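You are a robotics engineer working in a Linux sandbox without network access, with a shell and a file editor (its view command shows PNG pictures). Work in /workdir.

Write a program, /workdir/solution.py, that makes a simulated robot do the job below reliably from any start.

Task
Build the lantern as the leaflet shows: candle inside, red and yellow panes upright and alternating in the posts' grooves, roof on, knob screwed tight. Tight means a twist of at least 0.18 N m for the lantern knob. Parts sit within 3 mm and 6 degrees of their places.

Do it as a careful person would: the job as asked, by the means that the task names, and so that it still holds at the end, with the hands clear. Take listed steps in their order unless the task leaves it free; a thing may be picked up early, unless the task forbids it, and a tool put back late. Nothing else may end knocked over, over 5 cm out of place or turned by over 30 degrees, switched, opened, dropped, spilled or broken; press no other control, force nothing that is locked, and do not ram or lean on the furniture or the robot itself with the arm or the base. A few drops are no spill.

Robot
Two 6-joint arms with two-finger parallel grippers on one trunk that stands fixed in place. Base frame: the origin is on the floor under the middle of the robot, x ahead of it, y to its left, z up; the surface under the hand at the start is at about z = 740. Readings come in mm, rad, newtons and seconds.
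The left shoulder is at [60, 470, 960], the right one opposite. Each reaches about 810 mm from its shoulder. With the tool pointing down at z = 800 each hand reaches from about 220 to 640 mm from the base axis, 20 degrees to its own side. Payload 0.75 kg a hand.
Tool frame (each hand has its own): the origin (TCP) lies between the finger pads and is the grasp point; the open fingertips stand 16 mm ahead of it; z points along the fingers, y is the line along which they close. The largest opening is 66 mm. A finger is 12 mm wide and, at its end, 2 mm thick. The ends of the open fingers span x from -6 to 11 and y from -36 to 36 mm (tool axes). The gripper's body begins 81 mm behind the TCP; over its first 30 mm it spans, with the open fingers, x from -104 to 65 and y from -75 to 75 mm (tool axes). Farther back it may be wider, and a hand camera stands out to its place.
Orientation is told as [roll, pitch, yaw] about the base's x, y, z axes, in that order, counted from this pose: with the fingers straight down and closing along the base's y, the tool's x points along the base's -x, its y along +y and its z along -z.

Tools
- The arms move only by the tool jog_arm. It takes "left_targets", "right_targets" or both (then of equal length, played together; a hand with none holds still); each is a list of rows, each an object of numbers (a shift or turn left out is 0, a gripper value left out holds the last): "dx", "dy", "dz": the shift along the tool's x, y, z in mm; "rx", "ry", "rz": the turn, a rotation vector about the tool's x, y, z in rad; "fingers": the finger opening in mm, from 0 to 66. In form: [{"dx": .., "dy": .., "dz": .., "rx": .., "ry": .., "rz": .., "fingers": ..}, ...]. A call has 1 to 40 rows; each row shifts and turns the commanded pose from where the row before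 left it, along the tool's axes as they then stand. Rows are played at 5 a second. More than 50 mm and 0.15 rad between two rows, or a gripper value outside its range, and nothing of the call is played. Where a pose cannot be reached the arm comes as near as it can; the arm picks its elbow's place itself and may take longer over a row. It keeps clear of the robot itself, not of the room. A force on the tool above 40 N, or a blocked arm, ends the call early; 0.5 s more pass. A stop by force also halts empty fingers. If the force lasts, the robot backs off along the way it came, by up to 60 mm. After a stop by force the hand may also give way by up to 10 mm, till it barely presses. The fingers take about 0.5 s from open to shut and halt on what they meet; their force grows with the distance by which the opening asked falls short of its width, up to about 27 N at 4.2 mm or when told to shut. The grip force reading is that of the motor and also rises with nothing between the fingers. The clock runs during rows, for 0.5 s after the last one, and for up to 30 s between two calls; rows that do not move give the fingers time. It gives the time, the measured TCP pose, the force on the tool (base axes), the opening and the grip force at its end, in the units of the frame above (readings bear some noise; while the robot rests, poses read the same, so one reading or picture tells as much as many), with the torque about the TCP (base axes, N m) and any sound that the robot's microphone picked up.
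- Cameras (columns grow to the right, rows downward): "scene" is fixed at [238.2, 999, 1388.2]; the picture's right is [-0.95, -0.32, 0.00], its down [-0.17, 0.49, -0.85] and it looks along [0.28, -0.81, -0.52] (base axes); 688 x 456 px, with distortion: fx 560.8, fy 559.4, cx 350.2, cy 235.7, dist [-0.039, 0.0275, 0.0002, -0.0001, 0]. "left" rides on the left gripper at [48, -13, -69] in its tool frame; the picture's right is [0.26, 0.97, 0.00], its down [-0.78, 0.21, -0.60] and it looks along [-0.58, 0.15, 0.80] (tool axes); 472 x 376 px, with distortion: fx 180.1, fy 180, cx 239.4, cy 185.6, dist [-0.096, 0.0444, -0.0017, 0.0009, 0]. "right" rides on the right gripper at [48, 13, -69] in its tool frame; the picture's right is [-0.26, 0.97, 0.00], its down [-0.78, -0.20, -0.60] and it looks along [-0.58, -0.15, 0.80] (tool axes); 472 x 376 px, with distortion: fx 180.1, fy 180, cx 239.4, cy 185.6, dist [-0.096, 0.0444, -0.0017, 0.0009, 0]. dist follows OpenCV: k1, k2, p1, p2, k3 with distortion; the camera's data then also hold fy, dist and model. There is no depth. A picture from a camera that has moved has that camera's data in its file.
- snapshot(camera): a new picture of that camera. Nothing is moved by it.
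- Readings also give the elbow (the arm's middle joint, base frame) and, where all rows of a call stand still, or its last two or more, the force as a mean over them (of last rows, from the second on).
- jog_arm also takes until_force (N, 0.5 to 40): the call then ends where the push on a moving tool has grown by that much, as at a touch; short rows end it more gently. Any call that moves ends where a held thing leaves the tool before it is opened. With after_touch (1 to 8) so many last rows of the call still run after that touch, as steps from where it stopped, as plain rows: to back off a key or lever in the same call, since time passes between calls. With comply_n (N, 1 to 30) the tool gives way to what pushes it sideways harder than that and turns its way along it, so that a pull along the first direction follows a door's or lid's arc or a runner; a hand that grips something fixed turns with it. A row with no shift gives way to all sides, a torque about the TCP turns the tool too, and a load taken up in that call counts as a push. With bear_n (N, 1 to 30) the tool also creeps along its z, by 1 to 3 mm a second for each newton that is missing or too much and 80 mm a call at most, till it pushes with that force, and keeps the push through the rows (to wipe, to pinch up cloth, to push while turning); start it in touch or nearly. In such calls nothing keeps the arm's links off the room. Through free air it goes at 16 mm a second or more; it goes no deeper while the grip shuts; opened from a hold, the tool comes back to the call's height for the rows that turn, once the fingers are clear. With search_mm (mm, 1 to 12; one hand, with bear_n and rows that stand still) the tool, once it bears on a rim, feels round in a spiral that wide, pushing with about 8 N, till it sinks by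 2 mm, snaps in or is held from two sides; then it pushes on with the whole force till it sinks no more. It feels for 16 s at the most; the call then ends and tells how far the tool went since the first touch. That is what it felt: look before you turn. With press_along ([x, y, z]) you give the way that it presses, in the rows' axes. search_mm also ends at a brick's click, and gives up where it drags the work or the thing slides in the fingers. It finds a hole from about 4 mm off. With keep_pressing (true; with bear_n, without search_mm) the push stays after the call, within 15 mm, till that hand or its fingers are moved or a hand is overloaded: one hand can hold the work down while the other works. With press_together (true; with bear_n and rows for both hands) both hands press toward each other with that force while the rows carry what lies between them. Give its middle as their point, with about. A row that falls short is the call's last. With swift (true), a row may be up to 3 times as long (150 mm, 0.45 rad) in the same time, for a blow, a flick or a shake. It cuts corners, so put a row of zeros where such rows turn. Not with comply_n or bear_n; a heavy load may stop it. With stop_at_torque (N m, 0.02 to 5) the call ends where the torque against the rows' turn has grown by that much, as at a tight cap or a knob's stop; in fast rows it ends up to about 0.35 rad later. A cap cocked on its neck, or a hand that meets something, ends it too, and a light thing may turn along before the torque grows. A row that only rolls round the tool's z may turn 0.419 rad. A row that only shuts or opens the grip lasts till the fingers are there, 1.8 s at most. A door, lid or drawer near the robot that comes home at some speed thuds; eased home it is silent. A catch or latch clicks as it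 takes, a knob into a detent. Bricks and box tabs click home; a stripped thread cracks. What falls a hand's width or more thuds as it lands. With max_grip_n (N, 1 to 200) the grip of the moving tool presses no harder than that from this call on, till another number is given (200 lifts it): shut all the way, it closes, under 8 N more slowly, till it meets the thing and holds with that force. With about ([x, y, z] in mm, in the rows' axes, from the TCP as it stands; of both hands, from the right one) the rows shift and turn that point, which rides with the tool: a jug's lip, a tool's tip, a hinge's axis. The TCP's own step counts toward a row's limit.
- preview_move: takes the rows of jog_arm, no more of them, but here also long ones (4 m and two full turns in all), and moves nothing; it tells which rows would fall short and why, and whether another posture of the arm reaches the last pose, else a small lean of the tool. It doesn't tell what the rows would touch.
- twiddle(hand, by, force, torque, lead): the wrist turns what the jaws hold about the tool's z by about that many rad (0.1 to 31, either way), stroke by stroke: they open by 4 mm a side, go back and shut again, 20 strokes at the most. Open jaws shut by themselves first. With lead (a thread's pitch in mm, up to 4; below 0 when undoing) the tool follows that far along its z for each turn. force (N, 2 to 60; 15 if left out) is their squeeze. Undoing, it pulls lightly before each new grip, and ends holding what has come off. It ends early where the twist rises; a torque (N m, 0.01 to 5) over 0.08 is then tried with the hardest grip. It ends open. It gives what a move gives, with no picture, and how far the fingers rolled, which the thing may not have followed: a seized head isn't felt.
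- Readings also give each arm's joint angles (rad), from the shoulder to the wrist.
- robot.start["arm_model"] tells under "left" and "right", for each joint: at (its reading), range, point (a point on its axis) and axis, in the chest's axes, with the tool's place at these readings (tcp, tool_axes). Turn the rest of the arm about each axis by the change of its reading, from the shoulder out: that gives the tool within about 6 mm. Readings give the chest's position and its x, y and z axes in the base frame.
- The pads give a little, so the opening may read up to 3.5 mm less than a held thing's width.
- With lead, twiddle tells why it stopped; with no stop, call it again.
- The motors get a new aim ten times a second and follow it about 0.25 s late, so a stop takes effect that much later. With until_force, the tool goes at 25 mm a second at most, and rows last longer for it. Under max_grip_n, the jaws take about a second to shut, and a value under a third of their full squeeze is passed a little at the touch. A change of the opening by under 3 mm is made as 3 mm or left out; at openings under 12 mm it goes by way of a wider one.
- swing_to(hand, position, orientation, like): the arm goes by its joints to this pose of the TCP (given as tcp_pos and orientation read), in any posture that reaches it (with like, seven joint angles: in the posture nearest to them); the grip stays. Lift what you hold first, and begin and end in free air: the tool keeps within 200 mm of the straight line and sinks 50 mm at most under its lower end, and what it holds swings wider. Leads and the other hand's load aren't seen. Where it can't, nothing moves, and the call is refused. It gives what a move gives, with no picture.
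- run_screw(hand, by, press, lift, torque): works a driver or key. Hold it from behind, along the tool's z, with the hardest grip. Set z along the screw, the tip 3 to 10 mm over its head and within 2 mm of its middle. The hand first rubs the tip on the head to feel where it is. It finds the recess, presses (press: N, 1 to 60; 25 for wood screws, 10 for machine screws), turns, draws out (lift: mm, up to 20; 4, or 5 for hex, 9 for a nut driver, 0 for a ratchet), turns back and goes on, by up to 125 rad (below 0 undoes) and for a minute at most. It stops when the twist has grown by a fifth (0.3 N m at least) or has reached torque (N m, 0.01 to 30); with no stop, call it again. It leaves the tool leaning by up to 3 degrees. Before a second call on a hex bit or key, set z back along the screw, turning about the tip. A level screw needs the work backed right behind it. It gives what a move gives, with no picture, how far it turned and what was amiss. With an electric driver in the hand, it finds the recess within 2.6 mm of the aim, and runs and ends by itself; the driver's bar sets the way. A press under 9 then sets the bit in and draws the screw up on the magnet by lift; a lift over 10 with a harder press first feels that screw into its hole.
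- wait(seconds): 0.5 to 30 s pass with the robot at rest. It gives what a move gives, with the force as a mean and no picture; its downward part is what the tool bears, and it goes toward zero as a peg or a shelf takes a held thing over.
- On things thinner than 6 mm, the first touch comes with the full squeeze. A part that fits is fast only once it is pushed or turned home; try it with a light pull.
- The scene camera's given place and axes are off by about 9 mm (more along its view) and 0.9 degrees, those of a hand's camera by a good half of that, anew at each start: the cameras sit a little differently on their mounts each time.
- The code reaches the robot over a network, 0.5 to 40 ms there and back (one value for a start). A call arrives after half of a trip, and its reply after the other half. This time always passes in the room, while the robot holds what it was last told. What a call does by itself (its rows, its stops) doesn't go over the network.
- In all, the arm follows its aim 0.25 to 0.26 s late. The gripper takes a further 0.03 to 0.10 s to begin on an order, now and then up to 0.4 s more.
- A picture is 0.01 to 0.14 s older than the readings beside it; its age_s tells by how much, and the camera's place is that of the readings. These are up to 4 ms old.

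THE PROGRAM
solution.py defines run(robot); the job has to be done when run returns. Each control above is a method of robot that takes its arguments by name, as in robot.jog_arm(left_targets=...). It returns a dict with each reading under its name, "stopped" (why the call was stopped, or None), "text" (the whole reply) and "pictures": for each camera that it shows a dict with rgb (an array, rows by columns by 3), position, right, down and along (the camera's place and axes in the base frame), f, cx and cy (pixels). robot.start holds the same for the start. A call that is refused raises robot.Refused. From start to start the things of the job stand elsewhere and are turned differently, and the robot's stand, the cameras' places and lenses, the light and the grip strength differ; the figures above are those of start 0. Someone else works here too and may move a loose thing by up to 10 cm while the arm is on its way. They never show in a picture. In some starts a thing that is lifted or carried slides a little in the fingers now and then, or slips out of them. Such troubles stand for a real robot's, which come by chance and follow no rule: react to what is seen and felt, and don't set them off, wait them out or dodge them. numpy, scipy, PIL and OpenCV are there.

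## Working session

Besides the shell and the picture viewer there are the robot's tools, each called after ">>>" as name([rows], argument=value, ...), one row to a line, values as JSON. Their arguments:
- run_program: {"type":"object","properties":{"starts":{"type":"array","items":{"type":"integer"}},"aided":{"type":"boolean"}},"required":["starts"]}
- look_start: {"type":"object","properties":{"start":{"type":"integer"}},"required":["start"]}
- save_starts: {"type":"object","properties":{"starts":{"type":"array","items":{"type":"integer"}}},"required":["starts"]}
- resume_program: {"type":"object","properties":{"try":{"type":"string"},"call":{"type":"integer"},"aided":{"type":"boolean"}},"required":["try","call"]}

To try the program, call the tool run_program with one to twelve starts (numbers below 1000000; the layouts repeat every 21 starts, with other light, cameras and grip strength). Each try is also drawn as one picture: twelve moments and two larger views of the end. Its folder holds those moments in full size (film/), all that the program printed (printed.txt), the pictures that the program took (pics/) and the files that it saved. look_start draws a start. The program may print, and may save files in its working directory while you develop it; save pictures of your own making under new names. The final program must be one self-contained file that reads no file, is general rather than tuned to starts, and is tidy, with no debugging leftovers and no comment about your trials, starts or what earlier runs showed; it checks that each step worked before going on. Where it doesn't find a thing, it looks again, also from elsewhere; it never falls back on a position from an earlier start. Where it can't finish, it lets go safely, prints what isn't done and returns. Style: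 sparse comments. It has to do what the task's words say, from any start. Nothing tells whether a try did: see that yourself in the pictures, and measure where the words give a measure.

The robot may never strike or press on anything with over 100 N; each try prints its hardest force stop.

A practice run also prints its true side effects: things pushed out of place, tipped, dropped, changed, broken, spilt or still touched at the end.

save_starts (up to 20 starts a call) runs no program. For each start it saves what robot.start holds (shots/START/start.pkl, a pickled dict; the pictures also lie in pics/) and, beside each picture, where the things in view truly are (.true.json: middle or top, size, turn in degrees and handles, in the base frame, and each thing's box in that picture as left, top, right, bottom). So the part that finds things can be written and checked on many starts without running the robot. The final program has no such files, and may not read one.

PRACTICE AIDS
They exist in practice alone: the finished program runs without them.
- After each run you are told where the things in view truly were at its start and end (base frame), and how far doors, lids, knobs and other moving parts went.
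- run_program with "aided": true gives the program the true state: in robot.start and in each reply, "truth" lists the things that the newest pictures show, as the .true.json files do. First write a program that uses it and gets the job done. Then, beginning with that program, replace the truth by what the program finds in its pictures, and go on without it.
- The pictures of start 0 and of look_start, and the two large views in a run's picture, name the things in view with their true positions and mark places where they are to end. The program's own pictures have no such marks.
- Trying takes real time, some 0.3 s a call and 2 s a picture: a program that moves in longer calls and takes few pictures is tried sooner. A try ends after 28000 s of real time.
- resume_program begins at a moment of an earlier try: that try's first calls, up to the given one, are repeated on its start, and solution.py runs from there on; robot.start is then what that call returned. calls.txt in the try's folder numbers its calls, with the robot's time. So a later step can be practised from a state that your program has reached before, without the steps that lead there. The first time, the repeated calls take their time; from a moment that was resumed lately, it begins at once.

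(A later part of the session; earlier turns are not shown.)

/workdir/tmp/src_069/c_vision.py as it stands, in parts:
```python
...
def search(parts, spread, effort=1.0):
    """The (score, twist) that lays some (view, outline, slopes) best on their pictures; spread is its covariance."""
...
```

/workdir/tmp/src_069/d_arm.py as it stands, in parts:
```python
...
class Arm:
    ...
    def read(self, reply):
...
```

View /workdir/tmp/m.png

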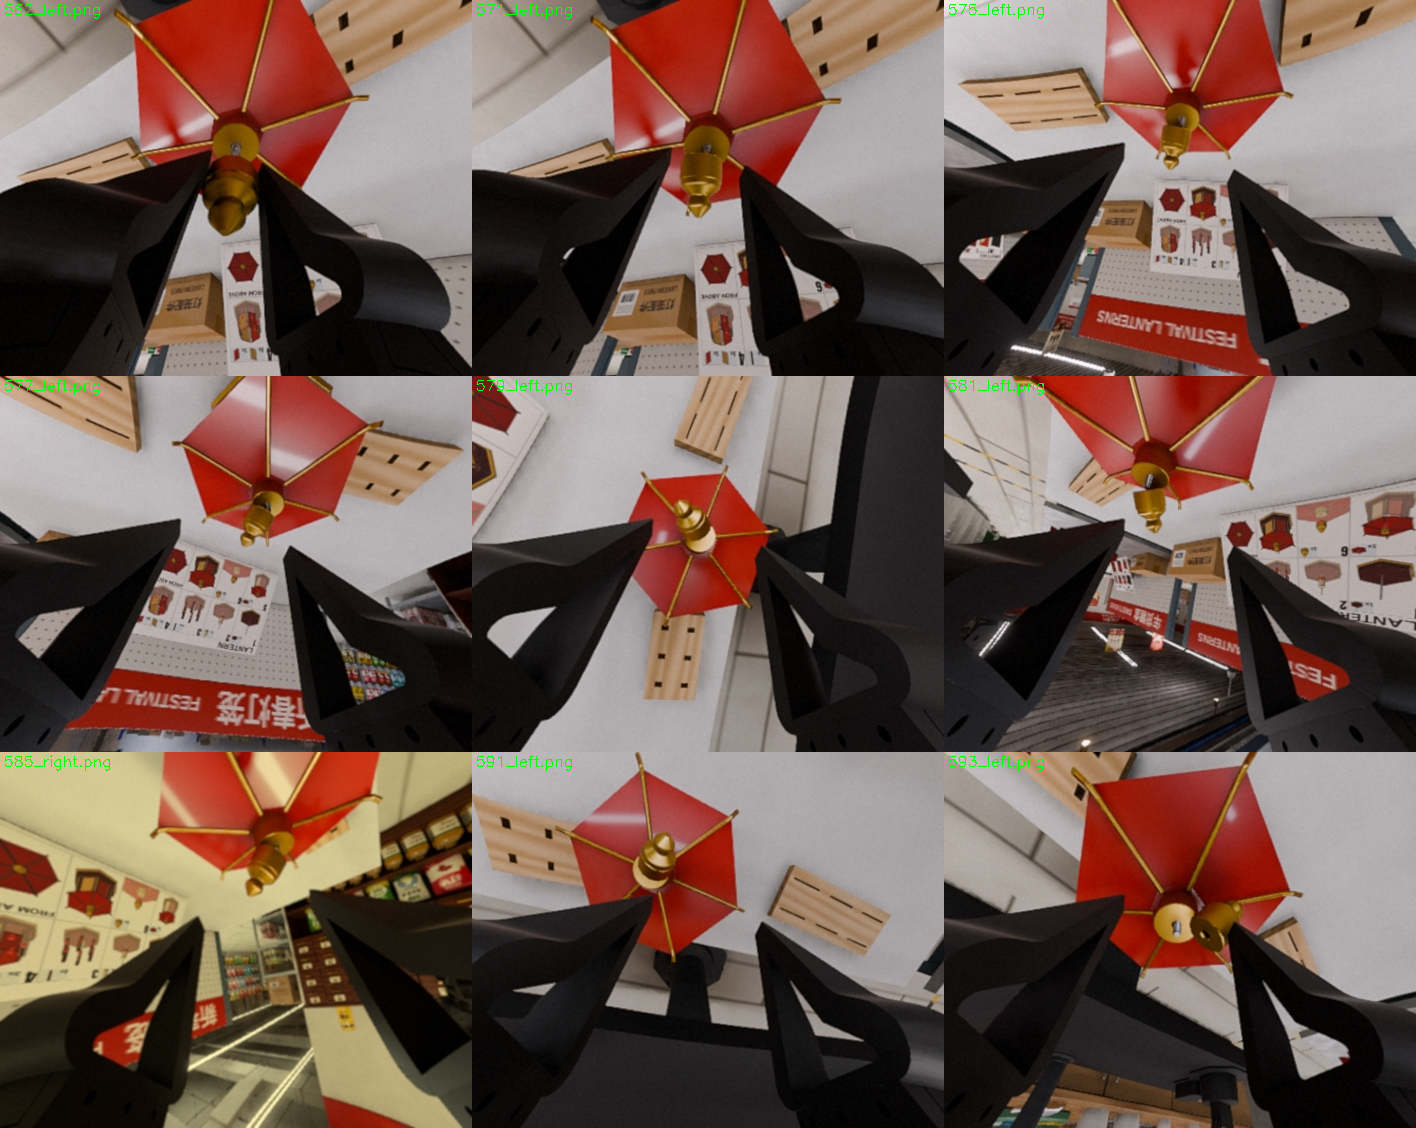

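```bash
cd /workdir; python3 - <<'E'
import glob,re
for f in sorted(glob.glob('runs/04[3-9]*/out.txt')+glob.glob('runs/0[56]*/out.txt')):
    L=open(f).read().splitlines()
    idx=[i for i,l in enumerate(L) if l.startswith('fetch knob') and l.rstrip().endswith('934.]')]
    if not idx: continue
    i=idx[-1]; s=f[5:-8]+' '+L[i].split()[3].ljust(10)
    for l in L[i+1:]:
        if l.startswith('   over'): last=' o'+re.search(r'inhand=\[(.*?)\]',l).group(1).replace('  ',' ')+' '+l.split('fit=')[1]; t0=int(re.search(r't=(\d+)',l).group(1))
        if l.startswith('   tried'):
            v=last.split(); t=int(re.search(r't=(\d+)',l).group(1))
            if last: w=[float(x) for x in last[2:].split()[:6]]; s+=f' | x{w[0]} z{w[2]} r{w[4]} {v[-1]}'
            last=''; s+=f" {'ROLL' if t-t0>4 else 't'}"+re.search(r'tip=\[(.*?)\]',l).group(1).split()[2]+'/'+l.split('Fz=')[1]; t0=t
        if 'seated knob' in l: s+=' S'+l.split('knob')[1].replace('  ',' ')
        if 'knob h=' in l: s+=' '+l.split()[1]; break
    print(s)
E
```

```text
043_start46 r-110>l0   | x-0.6 z1.8 r1.2 0.63/76 ROLL4.6/-1.7 t1.9/12.0 S [ 0.4 0.2 -0. ] 0.81/103 h=8.7
043_start63 r110>l0    | x0.1 z0.8 r-0.4 0.72/80 ROLL-0.1/-0.6 S [-2.3 -0.2 3.3] 0.83/101 h=7.5
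043_start69 r-110>l0   | x-0.4 z2.4 r0.7 0.65/83 t2.2/8.2 S [-0.3 -1.6 5. ] 0.69/99 h=8.0
043_start76 r-100>l0   | x-2.2 z0.6 r0.0 0.53/77 t2.1/4.4 S [-0.5 -0.3 3. ] 0.77/100 h=7.1
043_start93 r110>l0    | x0.0 z0.0 r0.0 0.28/28 t1.3/3.1 S [-1.1 0.2 2.5] 0.82/96 h=7.5
048_start135 r110>l0    | x-0.7 z0.9 r-1.0 0.85/74 ROLL2./6.0 S [-1.4 0.  1.9] 0.76/101 h=7.3
048_start58 r-110>l0   | x-0.2 z0.5 r0.6 0.81/76 t2.2/7.1 h=6.9
048_start59 r-128>l0   | x-0.1 z2.1 r0.9 0.77/78 t1.6/10.0 h=6.3
048_start60 l70>r180>l0 | x-1.4 z1.7 r0.7 0.81/69 t1.7/10.4 S [-2.4 -0.4 3. ] 0.76/101 h=7.2
048_start61 r110>l0    | x-0.3 z0.1 r0.5 0.48/32 t0.3/4.7 S [-0.7 0.2 2.7] 0.76/99 h=8.3
048_start97 l0         | x-0.8 z1.6 r0.4 0.81/85 t1.7/2.9 S [0.1 0.5 1.1] 0.77/100 h=7.7
051_start62 r-120>l0   | x1.3 z1.8 r1.0 0.66/76 ROLL1.5/-5.1 S [-1.1 -0.3 2.1] 0.87/99 h=7.0
051_start91 r-128>l0   | x-1.4 z1.8 r-0.1 0.60/53 ROLL8.1/10.4 | x-2.1 z3.1 r1.7 0.64/51 t3.2/9.2 S [ 0.2 -0.1 0.6] 0.74/100 h=7.8
053_start34 r110>l0    | x-0.9 z1.1 r0.2 0.83/49 t2.6/2.0 S [ 0.5 -0.5 1.4] 0.73/97 h=7.2
053_start38 r-128>l0   | x-0.6 z1.0 r0.8 0.61/47 ROLL0.8/4.7 S [-0.8 -0.3 1.9] 0.78/101 h=7.5
053_start41 r-120>l0   | x-0.8 z0.8 r-0.3 0.71/42 ROLL3.4/0.0 S [-1.2 0.  1.9] 0.88/98 h=8.3
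053_start83 r-120>l0   | x-0.8 z0.3 r-0.1 0.85/87 t2.3/3.7 S [-1.3 0.1 2.1] 0.89/100 h=8.1
053_start85 r-128>l0   | x-0.2 z-2.1 r0.4 0.79/71 t1.6/6.7 S [-0.3 0.4 0.3] 0.77/101 h=8.1
055_start112 r-128>l0   | x-0.8 z1.4 r0.3 0.61/65 t1.1/8.2 S [-1.6 -0.2 2.4] 0.77/103 h=8.2
055_start36 r-128>l0   | x0.0 z1.2 r-1.0 0.76/68 t2.8/4.2 S [-0.5 0.6 1.4] 0.80/98 h=7.1
055_start64 r-128>l0   | x0.1 z0.1 r-0.0 0.46/21 t1./5.2 S [-1.7 -0.7 3.3] 0.84/98 h=7.7
055_start65 r-120>l0   | x-0.6 z0.6 r-0.0 0.74/67 t1.5/6.0 S [-0.3 -0.2 1.2] 0.75/97 h=7.9
055_start66 r110>l0    | x-1.0 z2.1 r1.0 0.87/65 t1.9/7.2 S [-0.7 0.2 2.2] 0.84/102 h=6.7
055_start73 r110>l0    | x0.5 z-0.6 r0.7 0.82/67 t2./8.1 S [-0.7 -0.5 2.6] 0.80/102 h=5.9
056_start74 r130>l0    | x-1.3 z5.2 r0.1 0.70/100 t2.1/5.7 S [-0.9 -0.7 2. ] 0.85/120 h=6.9
056_start77 r110>l0    | x-0.3 z1.5 r-1.0 0.75/76 t1.8/5.6 S [-1.5 0.5 5.4] 0.69/101 h=7.5
056_start78 r-128>l0   | x0.0 z1.2 r-0.0 0.88/72 t1.7/10.4 S [-0.3 0.4 2.3] 0.86/101 h=7.1
056_start79 r-110>l0   | x0.3 z0.2 r0.7 0.84/81 t1.1/5.1 S [-1.4 -0.4 2.8] 0.85/104 h=7.4
056_start80 r-128>l0   | x-0.2 z2.1 r2.0 0.75/83 t2.2/9.8 S [-0.8 -0.3 2. ] 0.85/96 h=7.3
056_start81 l70>r180>l0 | x-0.9 z5.6 r1.1 0.82/62 t1.5/10.5 S [-1.4 -0.3 2.1] 0.85/107 h=7.2
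058_start100 r-110>l0   | x1.0 z-1.6 r0.2 0.96/72 t2.4/8.3 S [-1.2 -0.2 1.8] 0.85/101 h=6.6
058_start101 r-128>l0   | x-0.5 z1.4 r-0.1 0.82/77 t1.7/10.8 S [-0.7 0.1 1. ] 0.86/101 h=7.0
058_start113 r-100>l0   | x-0.5 z1.1 r-0.5 0.55/25 ROLL1.6/7.0 S [-0.3 -0.6 2.2] 0.82/98 h=5.9
058_start92 r110>l0    | x-0.4 z0.8 r0.4 0.89/84 t2.3/11.4 S [-1. -0.7 2.1] 0.75/101 h=7.2
058_start98 r110>l0    | x0.2 z2.4 r-0.1 0.88/77 t2.1/10.2 S [-0.7 -0.  3.1] 0.70/99 h=7.7
058_start99 r-128>l0   | x0.3 z0.1 r-0.1 0.72/56 t1.9/10.4 S [-1.1 -0.1 2.6] 0.89/101 h=7.9
061_start104 r130>l0    | x-0.8 z0.7 r1.2 0.78/67 t2.3/8.5 S [-0.6 -0.1 1.5] 0.86/97 h=8.3
061_start105 r130>l0    | x0.0 z0.0 r0.0 0.40/22 t-0.1/1.0 S [-0.6 -0.7 2.3] 0.82/98 h=7.2
061_start111 r-110>l0   | x-0.0 z0.4 r1.8 0.65/56 ROLL1.4/-3.1 S [-0.7 0.1 2.7] 0.76/102 h=7.5
061_start115 l70>r180>l0 | x-1.3 z-2.3 r-0.4 0.71/70 t1.4/3.8 S [-0.7 -0.8 2.8] 0.80/101 h=6.6
061_start133 r-128>l0   | x-0.5 z1.2 r-0.0 0.71/83 t2.2/9.7 S [-1. -1.1 2.1] 0.74/99 h=8.5
061_start156 r-110>l0   | x-0.3 z0.3 r-0.1 0.95/75 ROLL2./4.9 S [-1.5 0.4 2. ] 0.75/100 h=7.7
062_start107 r-120>l0   | x-0.1 z2.0 r-0.2 0.78/70 t1.5/4.3 S [-1.6 -1.  3.6] 0.79/103 h=8.0
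062_start108 r110>l0    | x-0.1 z0.2 r0.1 0.68/84 t1.9/10.1 S [-0. -0.3 1.1] 0.87/100 h=6.6
062_start117 l0         | x-0.4 z0.8 r0.5 0.90/39 t1.4/9.6 S [-1.2 0.2 1.3] 0.86/99 h=7.6
062_start132 r-110>l0   | x-0.4 z1.8 r-1.2 0.87/80 ROLL4.7/0.6 t2.7/4.0 S [-1. -0.1 2. ] 0.85/99 h=7.5
062_start136 r110>l0    h=6.4
062_start139 r-100>l0   | x0.1 z0.2 r0.0 0.67/71 ROLL4.3/0.3 t2./6.3 S [-1.3 -0.5 2.7] 0.85/103 h=8.1
064_start200 r130>l0    S [-7. -1. -0.8] 0.75/89
064_start201 r-110>l0   | x-0.2 z1.2 r-1.4 0.84/83 t1.9/3.2 S [-0.8 -0.2 1.9] 0.85/98 h=6.6
064_start202 l0         | x-0.9 z1.2 r-0.7 0.87/70 t2.5/2.5 S [-1.9 -0.4 3. ] 0.84/103 h=7.2
064_start203 l0        
064_start204 l0         | x-1.3 z1.2 r0.2 0.77/79 t1.5/4.0 S [-0.9 -0.1 1.5] 0.86/101 h=7.5
064_start205 r-110>l0   h=6.6
065_start203 l0         | x-2.5 z2.2 r-0.5 0.73/79 ROLL4.4/10.1 | x-2.8 z2.6 r6.5 0.70/86 ROLL1.5/6.1 S [-3.2 -0.7 3.9] 0.76/109
066_start204 l0         | x-0.6 z1.2 r0.7 0.78/77 t2./4.8 S [-1.3 0.1 2.7] 0.90/101
069_start204 l0         | x-1.5 z1.3 r-0.2 0.82/75 t2.2/3.9 S [-0.6 -0.1 2.2] 0.89/99
```

```bash
cd /workdir && ls src dev | head -80 && wc -l src/*.py solution.py
```

```text
dev:
__pycache__
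an.py
an1.py
an10.py
an11.py
an12.py
an13.py
an2.py
an3.py
an4.py
an5.py
an6.py
an7.py
an8.py
an9.py
bc.py
bd.py
brief.sh
build.py
cc.py
cv1.py
cv2_.py
cv3.py
cv4.py
cv5.py
data.py
dbg.py
dc.py
dc2.py
dc3.py
dr.py
e.py
ed.py
err1.py
err2.py
err3.py
fallback_029.py
fallback_044.py
fallback_046.py
final_049.py
final_052.py
final_057.py
final_063.py
final_064.py
final_069.py
fing.py
fing2.py
fing3.py
fr1.py
fr2.py
fr3.py
g1.py
g2.py
g3.py
g4.py
g5.py
geo0.py
geo1.py
geo2.py
ins.py
jr.py
kin.py
lantern.py
lay.py
lev.py
lint.py
m10.py
m11.py
m12.py
m13.py
m14.py
m15.py
m16.py
m17.py
m18.py
m5.py
m6.py
m7.py
m8.py
   213 src/a_geom.py
    55 src/b_shapes.py
   333 src/c_vision.py
   252 src/d_arm.py
   169 src/e_space.py
   258 src/f_cell.py
   316 src/f_find.py
   161 src/f_finds.py
   185 src/g_plans.py
   285 src/h_skills.py
   376 src/i_job.py
  2594 solution.py
  5197 total
```

```bash
cd /workdir && cat src/h_skills.py
```

```text
# ---------------------------------------------------------------- taking and placing

SEARCH = np.array([(0, 0), (0, 0), (0, 1.5), (0, -1.5), (1.5, 0), (-1.5, 0), (0, 0)])
NEAR_HOME = 55
DISPLAYS = grid(*[np.arange(-250, 251, 50)] * 2, (-100, -50, 0, 60), *[(0, -.6, .6)] * 2, (0, -.7, .7, -1.4, 1.4))


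class Hands(Planner):
    plan = None

    def take(self, body, grasp):
        arm, hold = grasp.arm, grasp.hold

        def back(distance):
            return body.pose() @ grasp.spin @ hold.pose @ lift(-distance)

        self.go(arm, back(50), hold.opening)
        self.sight(arm, body.root())
        self.move(arm, back(24))
        self.sight(arm, body.root())
        if hold.width > 55:
            # There is little room between the fingers, and little height to grip.
            self.move(arm, back(9), step=6)
            self.sight(arm, body)
            arm.settle(back(7), PINCH, .7)
            self.move(arm, back(-2.5), step=4, learn=0)
        else:
            self.move(arm, back(0), step=9)
            arm.settle(back(0), PINCH, 1.2)
        st(arm, 'at ' + body.name, back(0))  #dev
        arm.grip(0)
        st(arm, 'shut', back(0))  #dev
        if not hold.fits(arm.opening):
            raise Trouble(f'the fingers did not close on the {body.name}') if body.holder in self.arms else Lost(body)
        if body.holder not in self.arms:
            body.home = body.holder, body.seat
        off = inv(back(0) @ tf(PINCH)) @ arm.pose() @ tf(PINCH)
        off = tf(off[:3, 3] * [1, 0, 1], ry(rv(off[:3, :3])[1]))
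        body.put(arm, inv(hold.pose @ tf(PINCH) @ off @ tf(-PINCH)))
        body.grasp, body.shape = Grasp(arm, hold, np.eye(4)), CANDLE if body is self.candle else body.shape
        self.doubt(body)

    def way_out(self, body):
        """How far a thing has to be lifted straight up."""
        X = apply(inv(self.base.pose()) @ body.pose(), body.shape.corners)
        off_centre = norm(X.mean(0)[:2])
        top = ROD_TOP if off_centre < 8 else DECK + POST_TOP if off_centre < POST_RING and body in self.panes else 0
        return max(25, top + 15 - X[:, 2].min())

    def way_in(self, arm):
        """The nearest pose to which the gripped base can slide, and at which the arm has the strength to lift it."""
        here, grip, space = self.base.pose(), inv(self.base.local()), Space(self, arm)
        slides = grid(*[np.arange(-150, 151, 10)] * 2, (-.5, -.25, 0, .25, .5))
        ends = np.array([tf((x, y, 0)) @ here @ turn(rz(spin)) for x, y, spin in slides])
        costs = arm.overreach(ends @ grip) + norm(slides * [1, 1, 100]) / 8 + 2 * strain(arm.solve(ends @ grip))
        for k in takewhile(lambda k: slides[k].any(), np.argsort(costs)):
            way = np.array([between(here, ends[k], share) for share in np.linspace(0, 1, 7)])
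            gaps = self.floor_gaps(np.array([apply(T, BASE.points)[:, :2] for T in way]), [self.base]).min(1)
            free = ends[k, 0, 3] > self.span[0, 0] + 45 and space.room(ends[k] @ grip, HAND_BALLS) > -5
            if free and gaps.min() >= min(gaps[0], 14) and strain(arm.solve(way @ grip)).max() < np.inf:
                print('site skim', arm.overreach(arm.pose()).round(), arm.overreach(ends[k] @ grip).round(), slides[k], grip[2, 3].round())  #dev
                return ends[k]
        return None

    def draw_in(self, arm):
        base, end = self.base, self.way_in(arm)
        if end is None:
            return
        spin = yaw_of(inv(base.pose()) @ end)
        self.moved(arm, arm.move([end @ inv(base.local())], 8, learn=0))
        # The round rod turns in the fingers.
        base.put(arm, base.local() @ turn(rz(-.7 * spin)), [0, 0, 0, 0, 0, .12])
        self.sight(arm, base, scale=2)
        print('   slid', (self.belief['base'] * [1, 1, 1, 57, 57, 57]).round(1), base.fit)  #dev
        self.note_hold(base)

    def note_hold(self, body):
        """Lets later plans reckon with how a thing really sits in the fingers."""
        body.grasp.hold = copy(body.grasp.hold)
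        body.grasp.hold.pose = inv(body.local())

    def fetch(self, plan):
        """Picks a thing up and passes it on until the last hand of the plan has it."""
        body, arm, self.plan = plan.body, plan.grasps[0].arm, plan
        print('fetch', body.name, f'{plan.cost:.1f}', '>'.join(f'{g.arm.name[0]}{g.hold.tilt}' for g in plan.grasps), plan.target[:3, 3].round())  #dev
        if len(plan.grasps) == 1:
            self.park(self.other(arm))
        if body.holder is not arm:
            height = 25 if body is self.base else self.way_out(body)
            self.take(body, plan.grasps[0])
            if body is self.base:
                self.draw_in(arm)
            self.move(arm, lift(height) @ arm.pose(), step=8, learn=0)
            if body in self.posts + self.panes and within_limits(arm.solve(lift(20) @ arm.pose())):
                # It has to clear its rack even if it has slid in the fingers.
                self.move(arm, lift(20) @ arm.pose(), step=8, learn=0)
        for grasp in plan.grasps[1:]:
            self.go(arm, grasp.meeting @ inv(body.local()))
            self.sight(arm, body)
            self.take(body, grasp)
            self.withdraw(arm, 55)
            arm = grasp.arm
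        return arm

    def withdraw(self, arm, distance=35):
        arm.grip(min(arm.opening + 14, 66))
        for T in (arm.pose() @ lift(-distance), lift(distance) @ arm.pose(), arm.pose() @ lift(-20)):
            with suppress(Trouble):
                return self.move(arm, T, step=12)

    def set_down(self, arm, T, level=False):
        body = self.held(arm)
        self.go(arm, lift(30) @ T @ inv(body.local()), level=level)
        self.sight(arm, body)
        self.move(arm, lift(-9 if arm.laden else -1) @ T @ inv(body.local()), step=5, learn=0)
        body.put(None, T)
        self.doubt(body, 2)
        self.withdraw(arm)
        self.sight(arm, body)

    def drag(self, body):
        """Presses the fingertips on a fallen part and slides it toward a place where a hand can take it."""
        X, middle, options, ways, costs = apply(body.pose(), body.shape.points), body.middle(), [], [], []
        top = middle + UP * (200 - cast([(body.shape, body.pose())], middle + 200 * UP, -UP[None])[0][0])
        touches = [[leaning(top + 2.5 * UP, heading, tilt * share) @ tf(-TIP) for share in (1, ease)]
                   for heading, tilt, ease in grid(circle(24), np.radians([0, -20, 20, -35, 40, -48, 48, 55]), (1, .7))]
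        for way, length in product(ring(1, 12), (50, 100, 150)):
            path = X[:, :2] + np.linspace(0, length, 8)[:, None, None] * way
            gaps = self.floor_gaps(path, [body]).min(1)
            if gaps[1:].min() > min(gaps[0], 4) and (path[-1].min(0) > self.span[0] - 10).all():
                reach = min(self.reach(arm, middle[:2] + length * way) for arm in self.arms)
                for G, E in touches:
                    E = tf((*length * way, 0)) @ E
                    ways.append([lift(35) @ G, G, E, lift(35) @ E])
                    costs.append(max(reach - 500, 0) / 8 + max(60 - gaps[-1], 0) / 8 + length / 100)
        for arm in self.arms if ways else ():
            ranked = Space(self, arm, [body], alone=True).ranked(np.array(ways), 0, np.array(costs))
            options += [(cost, arm, ways[k]) for cost, k in islice(ranked, 1)]
        if not options:
            raise Trouble(f'the {body.name} lies out of reach')
        _, arm, (before, start, end, after) = min(options, key=first)
        print('drag', body.name, arm.name, start[:3, 3].round(), end[:3, 3].round(), np.degrees(lean_of(start)).round())  #dev
        self.park(self.other(arm))
        self.go(arm, before, 40)
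        self.sight(arm, body)
        start, end = (tf(body.middle() - middle - 8 * UP) @ G for G in (start, end))
        arm.grip(0)
        self.move(arm, start, step=6, learn=0)
        self.moved(arm, arm.move([end], 6, learn=0, bear_n=5, press_along=(-arm.pose()[2, :3]).tolist()))
        self.move(arm, after, step=9)
        body.put(None, tf(end[:3, 3] - start[:3, 3]) @ body.pose())
        raise Lost(body)

    def display(self, arm, G):
        """A tool pose close to G at which the hand's camera and the scene camera both see the held thing well."""
        body, space, best = self.held(arm), Space(self, arm), (np.inf, G)
        scene, load = self.scene_without(body) + [(STAND, np.eye(4))], self.bulk(body, arm.pose())
        around = apply(body.local(), body.shape.corners[:, None] + grid(*[(-9, 9)] * 3)).reshape(-1, 3)
        poses = np.tile(G, (len(DISPLAYS), 1, 1))
        poses[:, :3, :3] = Rotation.from_rotvec(DISPLAYS[:, 3:]).as_matrix() @ G[:3, :3]
        poses[:, :3, 3] += DISPLAYS[:, :3]
        places, postures = poses[:, :3, 3], arm.solve(poses)
        X = around[::len(around) // 50 | 1] @ poses[:, :3, :3].swapaxes(1, 2) + places[:, None]
        eyes, far = (poses @ arm.camera.mount)[:, None, :3, 3], self.overview.T[:3, 3]
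        edge_on = np.maximum(.6 - np.abs((unit(places - far) * poses[:, :3, 1]).sum(1)), 0)
        costs = (norm(DISPLAYS / [250, 250, 250, 1.5, 1.5, 2]) + .6 * self.brink(places) + np.where(strain(postures) < 4, 0, np.inf)
                 + .5 * sum(norm(places - place) < 75 for place in body.shown_at)
                 + 1.5 * (2 - self.over_table(eyes, X).mean(1) - self.over_table(far, X).mean(1))
                 + (4 * edge_on if body in self.panes else DISPLAYS[:, 3:].any(1)))
        for k in takewhile(lambda k: costs[k] < best[0], np.argsort(costs)[:3000]):
            B = arm.balls(postures[k], poses[k], arm.opening, load)
            cost = costs[k] + 5 * max(.8 - self.overview.sees_past(np.vstack([B[B[:, 3] > 0], space.other]), X[k]).mean(), 0)
            if cost < best[0] and space.gaps(B).min() > 15:
                for weight, eye in ((6, eyes[k, 0]), (2, far)):
                    cost += weight * (cast(scene, eye, X[k] - eye)[0] < 1e8).mean()
                best = min(best, (cost, poses[k]), key=first)
        body.shown_at.append(best[1][:3, 3])
        print('    shown', body.name, (best[1] - G)[:3, 3].round(), rv((best[1] @ inv(G))[:3, :3]).round(1), round(best[0], 1))  #dev
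        return best[1]

    def inspect(self, arm, G):
        """Measures how the held thing sits in the fingers."""
        body = self.held(arm)
        for _ in range(3):
            self.go(arm, self.display(arm, G))
            views = self.sight(arm, body, scale=min(len(body.shown_at), 2), aside=True)
            if self.bears_out(views[0], body, .7) and self.bears_out(views[1], body, .5):
                break
        return views

    def find_front(self, arm):
        """Shows a post that has tumbled to the cameras from all sides, to tell which of its faces is the gold one."""
        post, gold = self.held(arm), np.zeros(6)
        headings = [leaning((400, arm.side * 200, 1050), heading, 0) for heading in arm.side * np.array([0, -2, 1.6, -1])]
        for G in headings:
            gold += gold_faces(self.inspect(arm, G), post)
            print('    gold', gold.round(2))  #dev
            if np.diff(np.sort(gold))[-1] > .35 and gold.max() > .15:
                break
        post.put(arm, post.local() @ turns(6)[gold.argmax()])
        self.doubt(post)
        post.grasp.hold = min(POST_HANDLING.holds, key=lambda hold: norm(rv((post.local() @ hold.pose)[:3, :3])))
        post.tumbled = False

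    def offset(self, body, seat):
        """Where the end of a part that goes in first is from its place in a seat."""
        tip = np.array([0, 0, -TENON if body in self.posts else 0])
        return apply(inv(self.base.pose() @ seat) @ body.pose(), tip) - tip

    def push_home(self, arm, seat, entry):
        """Lowers the held part into its seat in the base; it begins to engage at the height entry."""
        body = self.held(arm)
        slender = body in self.posts + self.panes
        # The roof's hole narrows in its boss.
        stages = (entry - 6, entry - 12, *(23, 12) * (body is self.roof), *[entry - 26] * (body in self.panes))

        def tool(height, shift=(0, 0)):
            return self.base.pose() @ seat @ tf((*shift, height)) @ inv(body.local())

        def sinks(height, shift):
            for more in (0, 4, 8):
                self.move(arm, tool(height - more, shift), step=2.5, learn=0)
                if body is self.knob and self.offset(body, seat)[2] > height + 3:
                    for angle in np.copysign(1.5, arm.q[5]) * np.array([-1, 1]):
                        self.moved(arm, arm.roll(angle, .2))
                sp(self, body, seat, 'tried')  #dev
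                *aside, lag = self.offset(body, seat) - [*shift, height]
                if lag < 3 or norm(aside) > 4 or arm.push() > 6.5:
                    break
            return lag < 3 and norm(aside) < 4 and not (body in self.panes and arm.push() > 6.5)

        for misses, shift in enumerate(SEARCH * (2 if self.mishaps[body.grasp] and not slender else 1)):
            if slender:
                self.inspect(arm, tool(entry + 20))
                sp(self, body, seat, 'inspected')  #dev
            self.go(arm, tool(entry + 20), level=body is self.roof)
            for attempt in range(5):
                self.sight(arm, self.base, *[body] * (not slender), scale=.1 if attempt else 1,
                           without=slender and body, aside=body is self.roof or misses > 0 and not slender)
                self.move(arm, *[tool(entry + 18, shift)] * (attempt > 0), tool(entry + 6, shift), step=6, learn=.6)
                sp(self, body, seat, f'over {shift}')  #dev
                if norm(self.offset(body, seat)[:2] - shift) < 1.3:
                    break
            if all(sinks(height, shift) for height in stages if height > 0):
                break
            self.move(arm, tool(entry + 20, shift), step=6, learn=0)
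        else:
            raise Trouble(f'the {body.name} does not go in')
        goals = ((-3, 3), (-8, 5.5))
        if body in self.panes:
            # A pane slides the last bit by itself, so the fingers can stay off the posts.
            space = Space(self, arm)
            height = next((h for h in range(3, 21, 3) if space.room(tool(h), hand_balls(arm.opening + 14)) > 3.5), 21)
            goals = ((height, 28),)
        for height, enough in goals:
            self.move(arm, tool(height), step=9, learn=0)
            sp(self, body, seat, 'home')  #dev
            *aside, height = self.offset(body, seat)
            if height < enough and norm(aside) < 7:
                return
        raise Trouble(f'the {body.name} sticks')

    def insert(self, arm, seat, entry):
        body = self.held(arm)
        try:
            self.push_home(arm, seat, entry)
        except Trouble:
            *aside, height = self.offset(body, seat)
            if body.missing and norm([*aside, height]) < NEAR_HOME:
                body.home = self.base, seat
            if norm(aside) > 8 or height > entry + 5:
                raise
            if not body.missing:
                self.move(arm, lift(entry + 15 - height) @ arm.pose(), step=6, learn=0)
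                raise
            # It has slipped from the fingers over its seat, and may well have slid home.
        body.put(self.base, seat, SEATED * 8)
        doubtful, body.missing, body.leans = body.missing or body in (self.knob, *self.panes), False, []
        self.withdraw(arm)
        views = self.sight(arm, body)
        print('   seated', body.name, self.offset(body, seat).round(1), f'{body.fit:.2f}/{body.points}')  #dev
        askew = body.seen() and not self.in_seat(body, seat) and body is not self.knob
        if askew or doubtful and not body.seen() or body in self.panes and self.wedged(body, views):
            raise Lost(body)
        body.put(self.base, seat, SEATED)
```

```bash
cd /workdir && cat src/i_job.py
```

```text
# ---------------------------------------------------------------- the job

ROOF_SEAT = 132.0
KNOB_SEAT = ROOF_SEAT + ROOF_HEIGHT
THREAD = 5.5
TIGHT = .18


def post_seat(k):
    return turn(rz(k * SIXTH)) @ tf((POST_RING, 0, DECK))


def pane_seat(k):
    return turn(rz((k + .5) * SIXTH)) @ tf((POST_RING * np.cos(SIXTH / 2), 0, DECK), rz(np.pi / 2))


SEATS = [lift(DECK), *map(post_seat, range(6)), *map(pane_seat, range(6)), lift(ROOF_SEAT)]
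DONE = Plan(0, None, [])
PANE_TOOLS = np.array([[[[lift(h) @ pane_seat(k) @ flip @ hold.pose for h in (0, POST_TOP + 25)]
                         for hold in PANE_TOP_HOLDS] for flip in turns(2)] for k in range(6)])


class Job(Hands):
    site, arranged, tight = None, False, False

    def handling(self, body):
        return {self.base: BASE_HANDLING, self.roof: ROOF_HANDLING, self.candle: CANDLE_HANDLING,
                self.knob: KNOB_HANDLING}.get(body, POST_HANDLING if body in self.posts else PANE_HANDLING)

    def bring_within_reach(self):
        for body in self.held_parts():
            holder, seat = body.home
            self.mishaps[body] += 1
            if holder or body is self.base or self.mishaps[body] % 2 == 0:
                return self.let_go(body.holder)
            return self.set_down(body.holder, seat, self.handling(body).level)
        for body in (self.candle, *self.posts, *self.panes, self.knob):
            if body.holder is None and body.tumbled:
                return self.drag(body)
        raise Trouble('a part is out of reach')

    def shift(self, plan):
        if plan is None:
            return self.bring_within_reach()
        self.set_down(self.fetch(plan), plan.target, plan.body is self.base)

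    def fit(self, plan, entry):
        if plan is None:
            return self.bring_within_reach()
        seat = inv(self.base.pose()) @ plan.target
        self.insert(self.fetch(plan), seat, entry)

    # Where things go on the table

    def site_cost(self, T):
        """How hard the left arm finds the work on a base that stands at T."""
        cost = strain(self.left.solve(T @ PANE_TOOLS.reshape(-1, 4, 4))).reshape(PANE_TOOLS.shape[:4]).max(3)
        cost = (cost + [hold.cost for hold in PANE_TOP_HOLDS]).min((1, 2))
        return cost.max() + cost.mean()

    def sites(self):
        """Free places for the base within easy reach of the left arm, as (cost, pose)."""
        (x0, y0), (x1, y1) = self.span
        S = grid(np.arange(x0 + 52, x1 - 100, 10), np.arange(y0 + 100, y1 + 58, 10), circle(6) / 6)
        S = S[(self.reach(self.left, S) < 560) & (self.reach(self.left, S) > 300)]
        corners = ring(100, 6)
        rim = np.linspace(corners, np.roll(corners, 1, 0), 5, endpoint=False).reshape(-1, 2) @ [1, 1j]
        rims = (S[:, :2] @ [1, 1j])[:, None] + rim * np.exp(1j * S[:, 2:])
        small = [b for b in (self.candle, self.knob) if b.holder is None]
        room = self.floor_gaps(np.stack([rims.real, rims.imag], -1), [self.base, *small]).min(1)
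        room = np.minimum(room, self.floor_gaps(S[:, :2], [self.base, *small]))
        cost = ((np.maximum(36 - room, 0) / 16) ** 2 + norm(S[:, :2] - self.base.pose()[:2, 3]) / 150
                + np.maximum(x0 + 80 - S[:, 0], 0) / 30 + np.maximum(S[:, 1] + 60 - y1, 0) / 60
                + sum(2.5 * (norm(S[:, :2] - b.middle()[:2]) < 135) for b in small))
        chosen = []
        for cost, k in sorted((cost[k] + self.site_cost(flat(*S[k])), k) for k in np.flatnonzero(room > 11)):
            if cost < np.inf and len(chosen) < 16 and all(norm(S[k, :2] - T[:2, 3]) > 25 for _, T in chosen):
                chosen.append((cost, flat(*S[k])))
        return chosen

    def spots(self, body):
        """Free places for a thing that is in the way, better the more room they have."""
        (x0, y0), (x1, y1) = self.span
        size = 100 if body is self.base else 22
        S = grid(np.arange(x0 + size * .6 + 15, x1 - size, 30), np.arange(y0 + size, y1 - size, 30))
        room = self.floor_gaps(S, [body]) - size
        if body is not self.base:
            room = np.minimum(room, norm(S - (self.base.pose() if self.site is None else self.site)[:2, 3]) - 100 - size)
        reach = self.reach(self.left, S) if body is self.base else np.minimum(*(self.reach(a, S) for a in self.arms))
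        cost = ((np.maximum((40 if body is self.base else 100) - room, 0) / 45) ** 2 + np.maximum(reach - 500, 0) / 45
                + np.maximum(380 - reach, 0) / 45 + norm(S - body.middle()[:2]) / 400)
        chosen = []
        for k in np.argsort(cost):
            if room[k] > 20 and len(chosen) < 12 and all(norm(S[k] - xy) > 50 for _, xy in chosen):
                chosen.append((cost[k], S[k]))
        return chosen

    def set_aside(self, body, onward=None, limit=np.inf):
        """A plan to move a thing to a free spot, if given one from which onward() finds a plan within the limit."""
        options, handling = [], self.handling(body)
        for cost, xy in self.spots(body):
            targets = [flat(*xy, 0) @ handling.spins]
            if body is self.knob:
                targets += [flat(*xy, yaw) @ lying(KNOB) @ handling.spins for yaw in circle(8)]
            options += [(cost, group) for group in targets]
        best = None
        for _ in range(14):
            if not options:
                break
            targets = np.concatenate([group for _, group in options])
            plan = self.choose([body], handling, targets, costs=np.repeat([c for c, _ in options], len(handling.spins)))
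            if plan is None or plan.cost + 3 > limit or onward is None:
                return best if onward else plan
            with self.supposing({body: (None, plan.target)}):
                rest = onward()
            if rest and plan.cost + rest.cost < limit:
                best, limit = plan, plan.cost + rest.cost - 1
            options = [(c, group) for c, group in options if np.abs(group - plan.target).max((1, 2)).min() > 1e-6]
        return best

    def mount(self, body, plan_for, entry):
        """Fits a thing, or first moves it to where that is easier."""
        plan = plan_for()
        detour = self.set_aside(body, plan_for, plan.cost - 1 if plan else np.inf) if (
            plan is None or plan.cost > 11) else None
        if detour:
            return self.shift(detour)
        self.fit(plan, entry)

    # The steps

    def graspable(self, body, site=None, built=False):
        """Whether a hand can get at the candle or the knob, with the bare base or the lantern at a site."""
        places = {}
        if site is not None:
            margin = unit(body.middle() - site[:3, 3]) * [1, 1, 0] * (20 if built else 5)
            places[self.base] = None, tf(margin) @ site
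        if built:
            places.update({part: (self.base, seat) for part, seat in zip([self.candle, *self.posts, *self.panes, self.roof], SEATS)})
        with self.supposing(places):
            return any(plan for arm in self.arms
                       for plan in self.first_grasps(Space(self, arm, alone=True), body, self.handling(body)))

    def hindered(self, body, site):
        moving = norm(site - self.base.pose()).max() > 0
        return (moving and norm(body.middle()[:2] - site[:2, 3]) < 135
                or not self.graspable(body, site, built=body is self.knob))

    def arrange(self):
        """Moves one thing so that the base comes within easy reach and the lantern will not bar a hand's way."""
        here, best = self.base.pose(), (np.inf,)
        small = {body: self.graspable(body) for body in (self.candle, self.knob) if body.holder is None}
        for cost, site in sorted([(self.site_cost(here) - (1.5 if self.site is None else 6), here), *self.sites()], key=first):
            if cost < best[0]:
                hindered = [body for body in small if self.hindered(body, site)]
                cost += sum(2.5 if small[body] else 4 if self.graspable(body, site) else 30 for body in hindered)
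                best = min(best, (cost, site, hindered), key=first)
        if best[0] == np.inf:
            raise Trouble('there is no room for the base within reach')
        cost, self.site, hindered = best
        print('site', self.site[:2, 3].round(), f'cost {cost:.1f} now {self.site_cost(here):.1f}', [b.name for b in hindered])  #dev
        for body in hindered:
            if small[body]:
                return self.shift(self.set_aside(body, lambda: None if self.hindered(body, self.site) else DONE))
        for body in hindered:
            if not self.graspable(body, self.site):
                return self.shift(self.set_aside(self.base, lambda: DONE if self.graspable(body) else None))
        if self.site is not here:
            return self.shift(self.choose([self.base], BASE_HANDLING, self.site @ turns(6)) or self.set_aside(self.base))
        self.arranged = True

    def candle_plan(self):
        return self.choose([self.candle], CANDLE_HANDLING, self.base.pose() @ lift(DECK) @ turns(48), ROD_TOP - DECK)

    def mount_candle(self):
        self.mount(self.candle, self.candle_plan, ROD_TOP - DECK)

    def loose(self, parts):
        return [part for part in parts if part.holder is not self.base]

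    def due(self, parts):
        """The parts to choose from: one that is in a hand comes first, then those that have strayed."""
        return ([p for p in parts if p.holder in self.arms] or [p for p in parts if p.holder is None and self.graspable(p)]
                or self.loose(parts))

    def free_seats(self, parts, seat):
        taken = [p.seat[:3, 3] for p in parts if p.holder is self.base]
        return [k for k in range(6) if all(norm(seat(k)[:3, 3] - p) > 20 for p in taken)]

    def mount_post(self):
        seats = sorted((self.base.pose() @ post_seat(k) for k in self.free_seats(self.posts, post_seat)),
                       key=lambda T: -self.reach(self.left, T[:3, 3]))
        plan = self.choose(self.due(self.posts), POST_HANDLING, seats, TENON, 5 * np.arange(len(seats)))
        if plan and plan.body.tumbled:
            return self.find_front(self.fetch(plan))
        self.fit(plan, TENON)

    def pane_plan(self, shape, parity):
        seats = [self.base.pose() @ pane_seat(k) @ flip for k in self.free_seats(self.panes, pane_seat)
                 if k % 2 == parity for flip in turns(2)]
        return self.choose([p for p in self.due(self.panes) if p.shape is shape], PANE_HANDLING, seats, POST_TOP)

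    def mount_pane(self):
        self.fit(cheapest([self.pane_plan(PANES[RED], 0), self.pane_plan(PANES[YELLOW], 1)]), POST_TOP)

    def mount_roof(self):
        seats = self.base.pose() @ lift(ROOF_SEAT) @ turns(6)
        self.fit(self.choose([self.roof], ROOF_HANDLING, seats, 66), ROD_TOP - ROOF_SEAT - 6)

    def knob_plan(self):
        return self.choose([self.knob], KNOB_HANDLING, self.base.pose() @ lift(KNOB_SEAT + THREAD) @ turns(12), 10)

    def mount_knob(self):
        self.mount(self.knob, self.knob_plan, ROD_TOP - KNOB_SEAT - THREAD)

    def grip_knob(self, arm, roll):
        """Takes the knob on the rod anew with the wrist at a roll; returns the torque of the wrist's own friction."""
        knob, hold = self.knob, KNOB_HANDLING.holds[0]
        self.moved(arm, arm.roll(roll - .12 - arm.q[5], .41) or arm.roll(.12, .05))
        friction = arm.torque()
        knob.put(self.base, lift(max(knob.local()[2, 3], KNOB_SEAT)), [.1, .1, 1.5, .003, .003, 0])
        self.sight(arm, knob)
        G = knob.pose() @ turn(rz(yaw_of(inv(knob.pose()) @ arm.pose() @ inv(hold.pose)))) @ hold.pose
        if norm(twist(arm.pose(), G)[:3]) > 4:
            self.move(arm, G, step=9)
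        arm.settle(G, PINCH, 1.2, 3, 1.2)
        arm.grip(0)
        if not hold.fits(arm.opening):
            # Seen from above, the bare boss of the roof can pass for the knob.
            self.withdraw(arm, 45)
            self.hunt(knob)
            raise Trouble('the knob has come off the rod')
        self.move(arm, lift(-2.5) @ arm.pose(), learn=0)
        return friction

    def tighten(self):
        hold = KNOB_HANDLING.holds[0]
        ways = taking(self.knob.pose() @ turns(24) @ hold.pose)
        options = [(cost + norm(twist(arm.pose(), ways[k, 2])) / 100, arm, ways[k, 2]) for arm in self.arms
                   for cost, k in Space(self, arm, alone=True).ranked(ways, 40)]
        if not options:
            raise Trouble('the knob is out of reach')
        _, arm, G = min(options, key=first)
        self.park(self.other(arm))
        if norm(twist(arm.pose(), G)[:3]) > 45:
            self.go(arm, G @ lift(-35), 42)
        snug, frictions, heights = False, [], []
        for _ in range(14):
            arm.grip(42)
            frictions.append(self.grip_knob(arm, 0 if snug else -2.65))
            heights.append(self.knob.local()[2, 3] - KNOB_SEAT)
            print(f'   knob h={heights[-1]:.1f} friction={frictions[-1]} snug={snug} t={arm.reply["time"]:.0f}')  #dev
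            run_down = heights[-1] < max(.6 * THREAD, max(heights) - .6 * THREAD)
            if snug and run_down and self.nip_up(arm) - np.median(frictions) > TIGHT + .02:
                self.tight = True
                return self.withdraw(arm, 45)
            snug = arm.roll(2.7 - arm.q[5], .2, stop_at_torque=.12) is not None
        raise Trouble('the knob does not come tight')

    def nip_up(self, arm):
        """Turns on until the fingers have slid over a few ridges of the knob; returns the torque that they reached."""
        torques = []
        for _ in range(20):
            self.moved(arm, arm.roll(.04, .02))
            torques.append(arm.torque())
        print('   torques', np.round(torques, 2), arm.reply[arm.name + '_grip_force'])  #dev
        return np.mean(sorted(torques)[-3:])

    def undone(self):
        groups = {'candle': [self.candle], 'posts': self.posts, 'panes': self.panes, 'roof': [self.roof], 'knob': [self.knob]}
        return [name for name, parts in groups.items() if self.loose(parts)] + ['tightening'] * (not self.tight)

    def held_parts(self):
        return [body for body in self.bodies if body.holder in self.arms]

    def next_step(self):
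        if any(self.mishaps[body.grasp] > (3 if body in self.posts + self.panes else 1) for body in self.held_parts()):
            return self.bring_within_reach
        if not self.arranged and self.loose(self.panes) and self.held_parts() in ([], [self.base]):
            return self.arrange
        return {'candle': self.mount_candle, 'posts': self.mount_post, 'panes': self.mount_pane, 'roof': self.mount_roof,
                'knob': self.mount_knob, 'tightening': self.tighten}[self.undone()[0]]

    def free(self, arm):
        if Route(Space(self, arm), arm.opening, ()).room(arm.q) < 8:
            self.withdraw(arm, 45)

    def recover(self):
        """Frees the empty hands, and finds what has slipped from them or been moved."""
        reply = self.robot.wait(seconds=1)
        for arm in self.arms:
            arm.read(reply)
            body = self.held(arm)
            if body and not body.grasp.hold.fits(arm.opening):
                holder, seat = body.home
                fell_back = holder is not None and norm((holder.pose() @ seat - body.pose())[:3, 3]) < NEAR_HOME
                body.put(*(body.home if fell_back else (None, tf((*body.middle()[:2], TABLE_Z)))))
                body.missing = True
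            elif body:
                body.missing = False
                self.note_hold(body)
        for arm in self.arms:
            if self.held(arm) is None:
                self.free(arm)
        for body in self.bodies:
            if body.missing:
                if not (body.holder and self.confirm(body)):
                    self.hunt(body)
                self.stand_back()

    def hunt(self, body):
        """Looks for a thing all over the table. If it is not there, its seat is looked at again next time."""
        holder, seat = body.holder, body.seat
        self.arranged, body.tumbled = False, True
        self.mishaps[body.name] += 1
        try:
            for thing in (self.roof, self.pane_rack, self.post_rack, self.base) if body is self.knob else ():
                near = norm((thing.middle() - body.middle())[:2]) < 130 * self.mishaps[body.name]
                if thing.holder is None and near and self.find_knob_on(thing):
                    return
            (self.find_fallen if body in self.posts + self.panes else self.find)(body)
        except Trouble:
            if holder:
                body.put(holder, seat)
                body.tumbled = False
            raise

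    def let_go(self, arm):
        """Puts whatever the hand holds down on the table as it is."""
        body, space = self.held(arm), Space(self, arm, alone=True)
        X, level = self.bulk(body, np.eye(4)), self.handling(body).level
        shifts = [xy - X.mean(0)[:2] for _, xy in self.spots(body) if not level]
        for shift in shifts + sorted(grid(*[np.arange(-300, 301, 15)] * 2), key=norm):
            drop = tf((*shift, TABLE_Z + 1 - X[:, 2].min()))
            G, middle = drop @ arm.pose(), apply(drop, X.mean(0))
            on_table = self.within_bounds(middle) and self.brink(middle) < .4
            if (on_table and strain(arm.solve(G)) < np.inf and space.room(G, hand_balls(arm.opening)) > 0
                    and self.floor_gaps(X[:, :2] + shift, []).min() > 5):
                self.go(arm, lift(30) @ G, level=level)
                self.move(arm, lift(-9 * arm.laden) @ G, step=6, learn=0)
                body.put(None, G @ body.local())
                self.doubt(body, 3)
                return self.withdraw(arm)
        raise Trouble(f'there is no place to put the {body.name} down')

    def build(self):
        failures, sound = Counter(), True
        while self.undone():
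            try:
                if not sound:
                    self.recover()
                latest, self.plan, sound = self.plan and self.plan.body, None, True
                self.watch(latest)
                self.next_step()()
            except (*SETBACKS, self.robot.Refused) as trouble:
                tb(self, trouble)  #dev
                stage, sound = sum(body.holder is self.base for body in self.bodies), False
                failures[stage] += 1
                if failures[stage] > (12 if stage else 20) or failures.total() > 55:
                    raise
                self.mishaps.update(body.grasp for body in self.held_parts())
                for grasp in self.plan.grasps if self.plan and self.plan.body.holder is not self.base else ():
                    self.mishaps[grasp.arm, grasp.hold] += 1.5


def run(robot):
    job = Job(robot)
    try:
        job.survey()
        job.build()
    except (*SETBACKS, robot.Refused) as trouble:
        print(f'Not done: {", ".join(job.undone())}; {trouble}.')
    for arm in job.arms:
        with suppress(*SETBACKS, robot.Refused):
            (job.let_go if job.held(arm) else job.free)(arm)
    job.stand_back()
```

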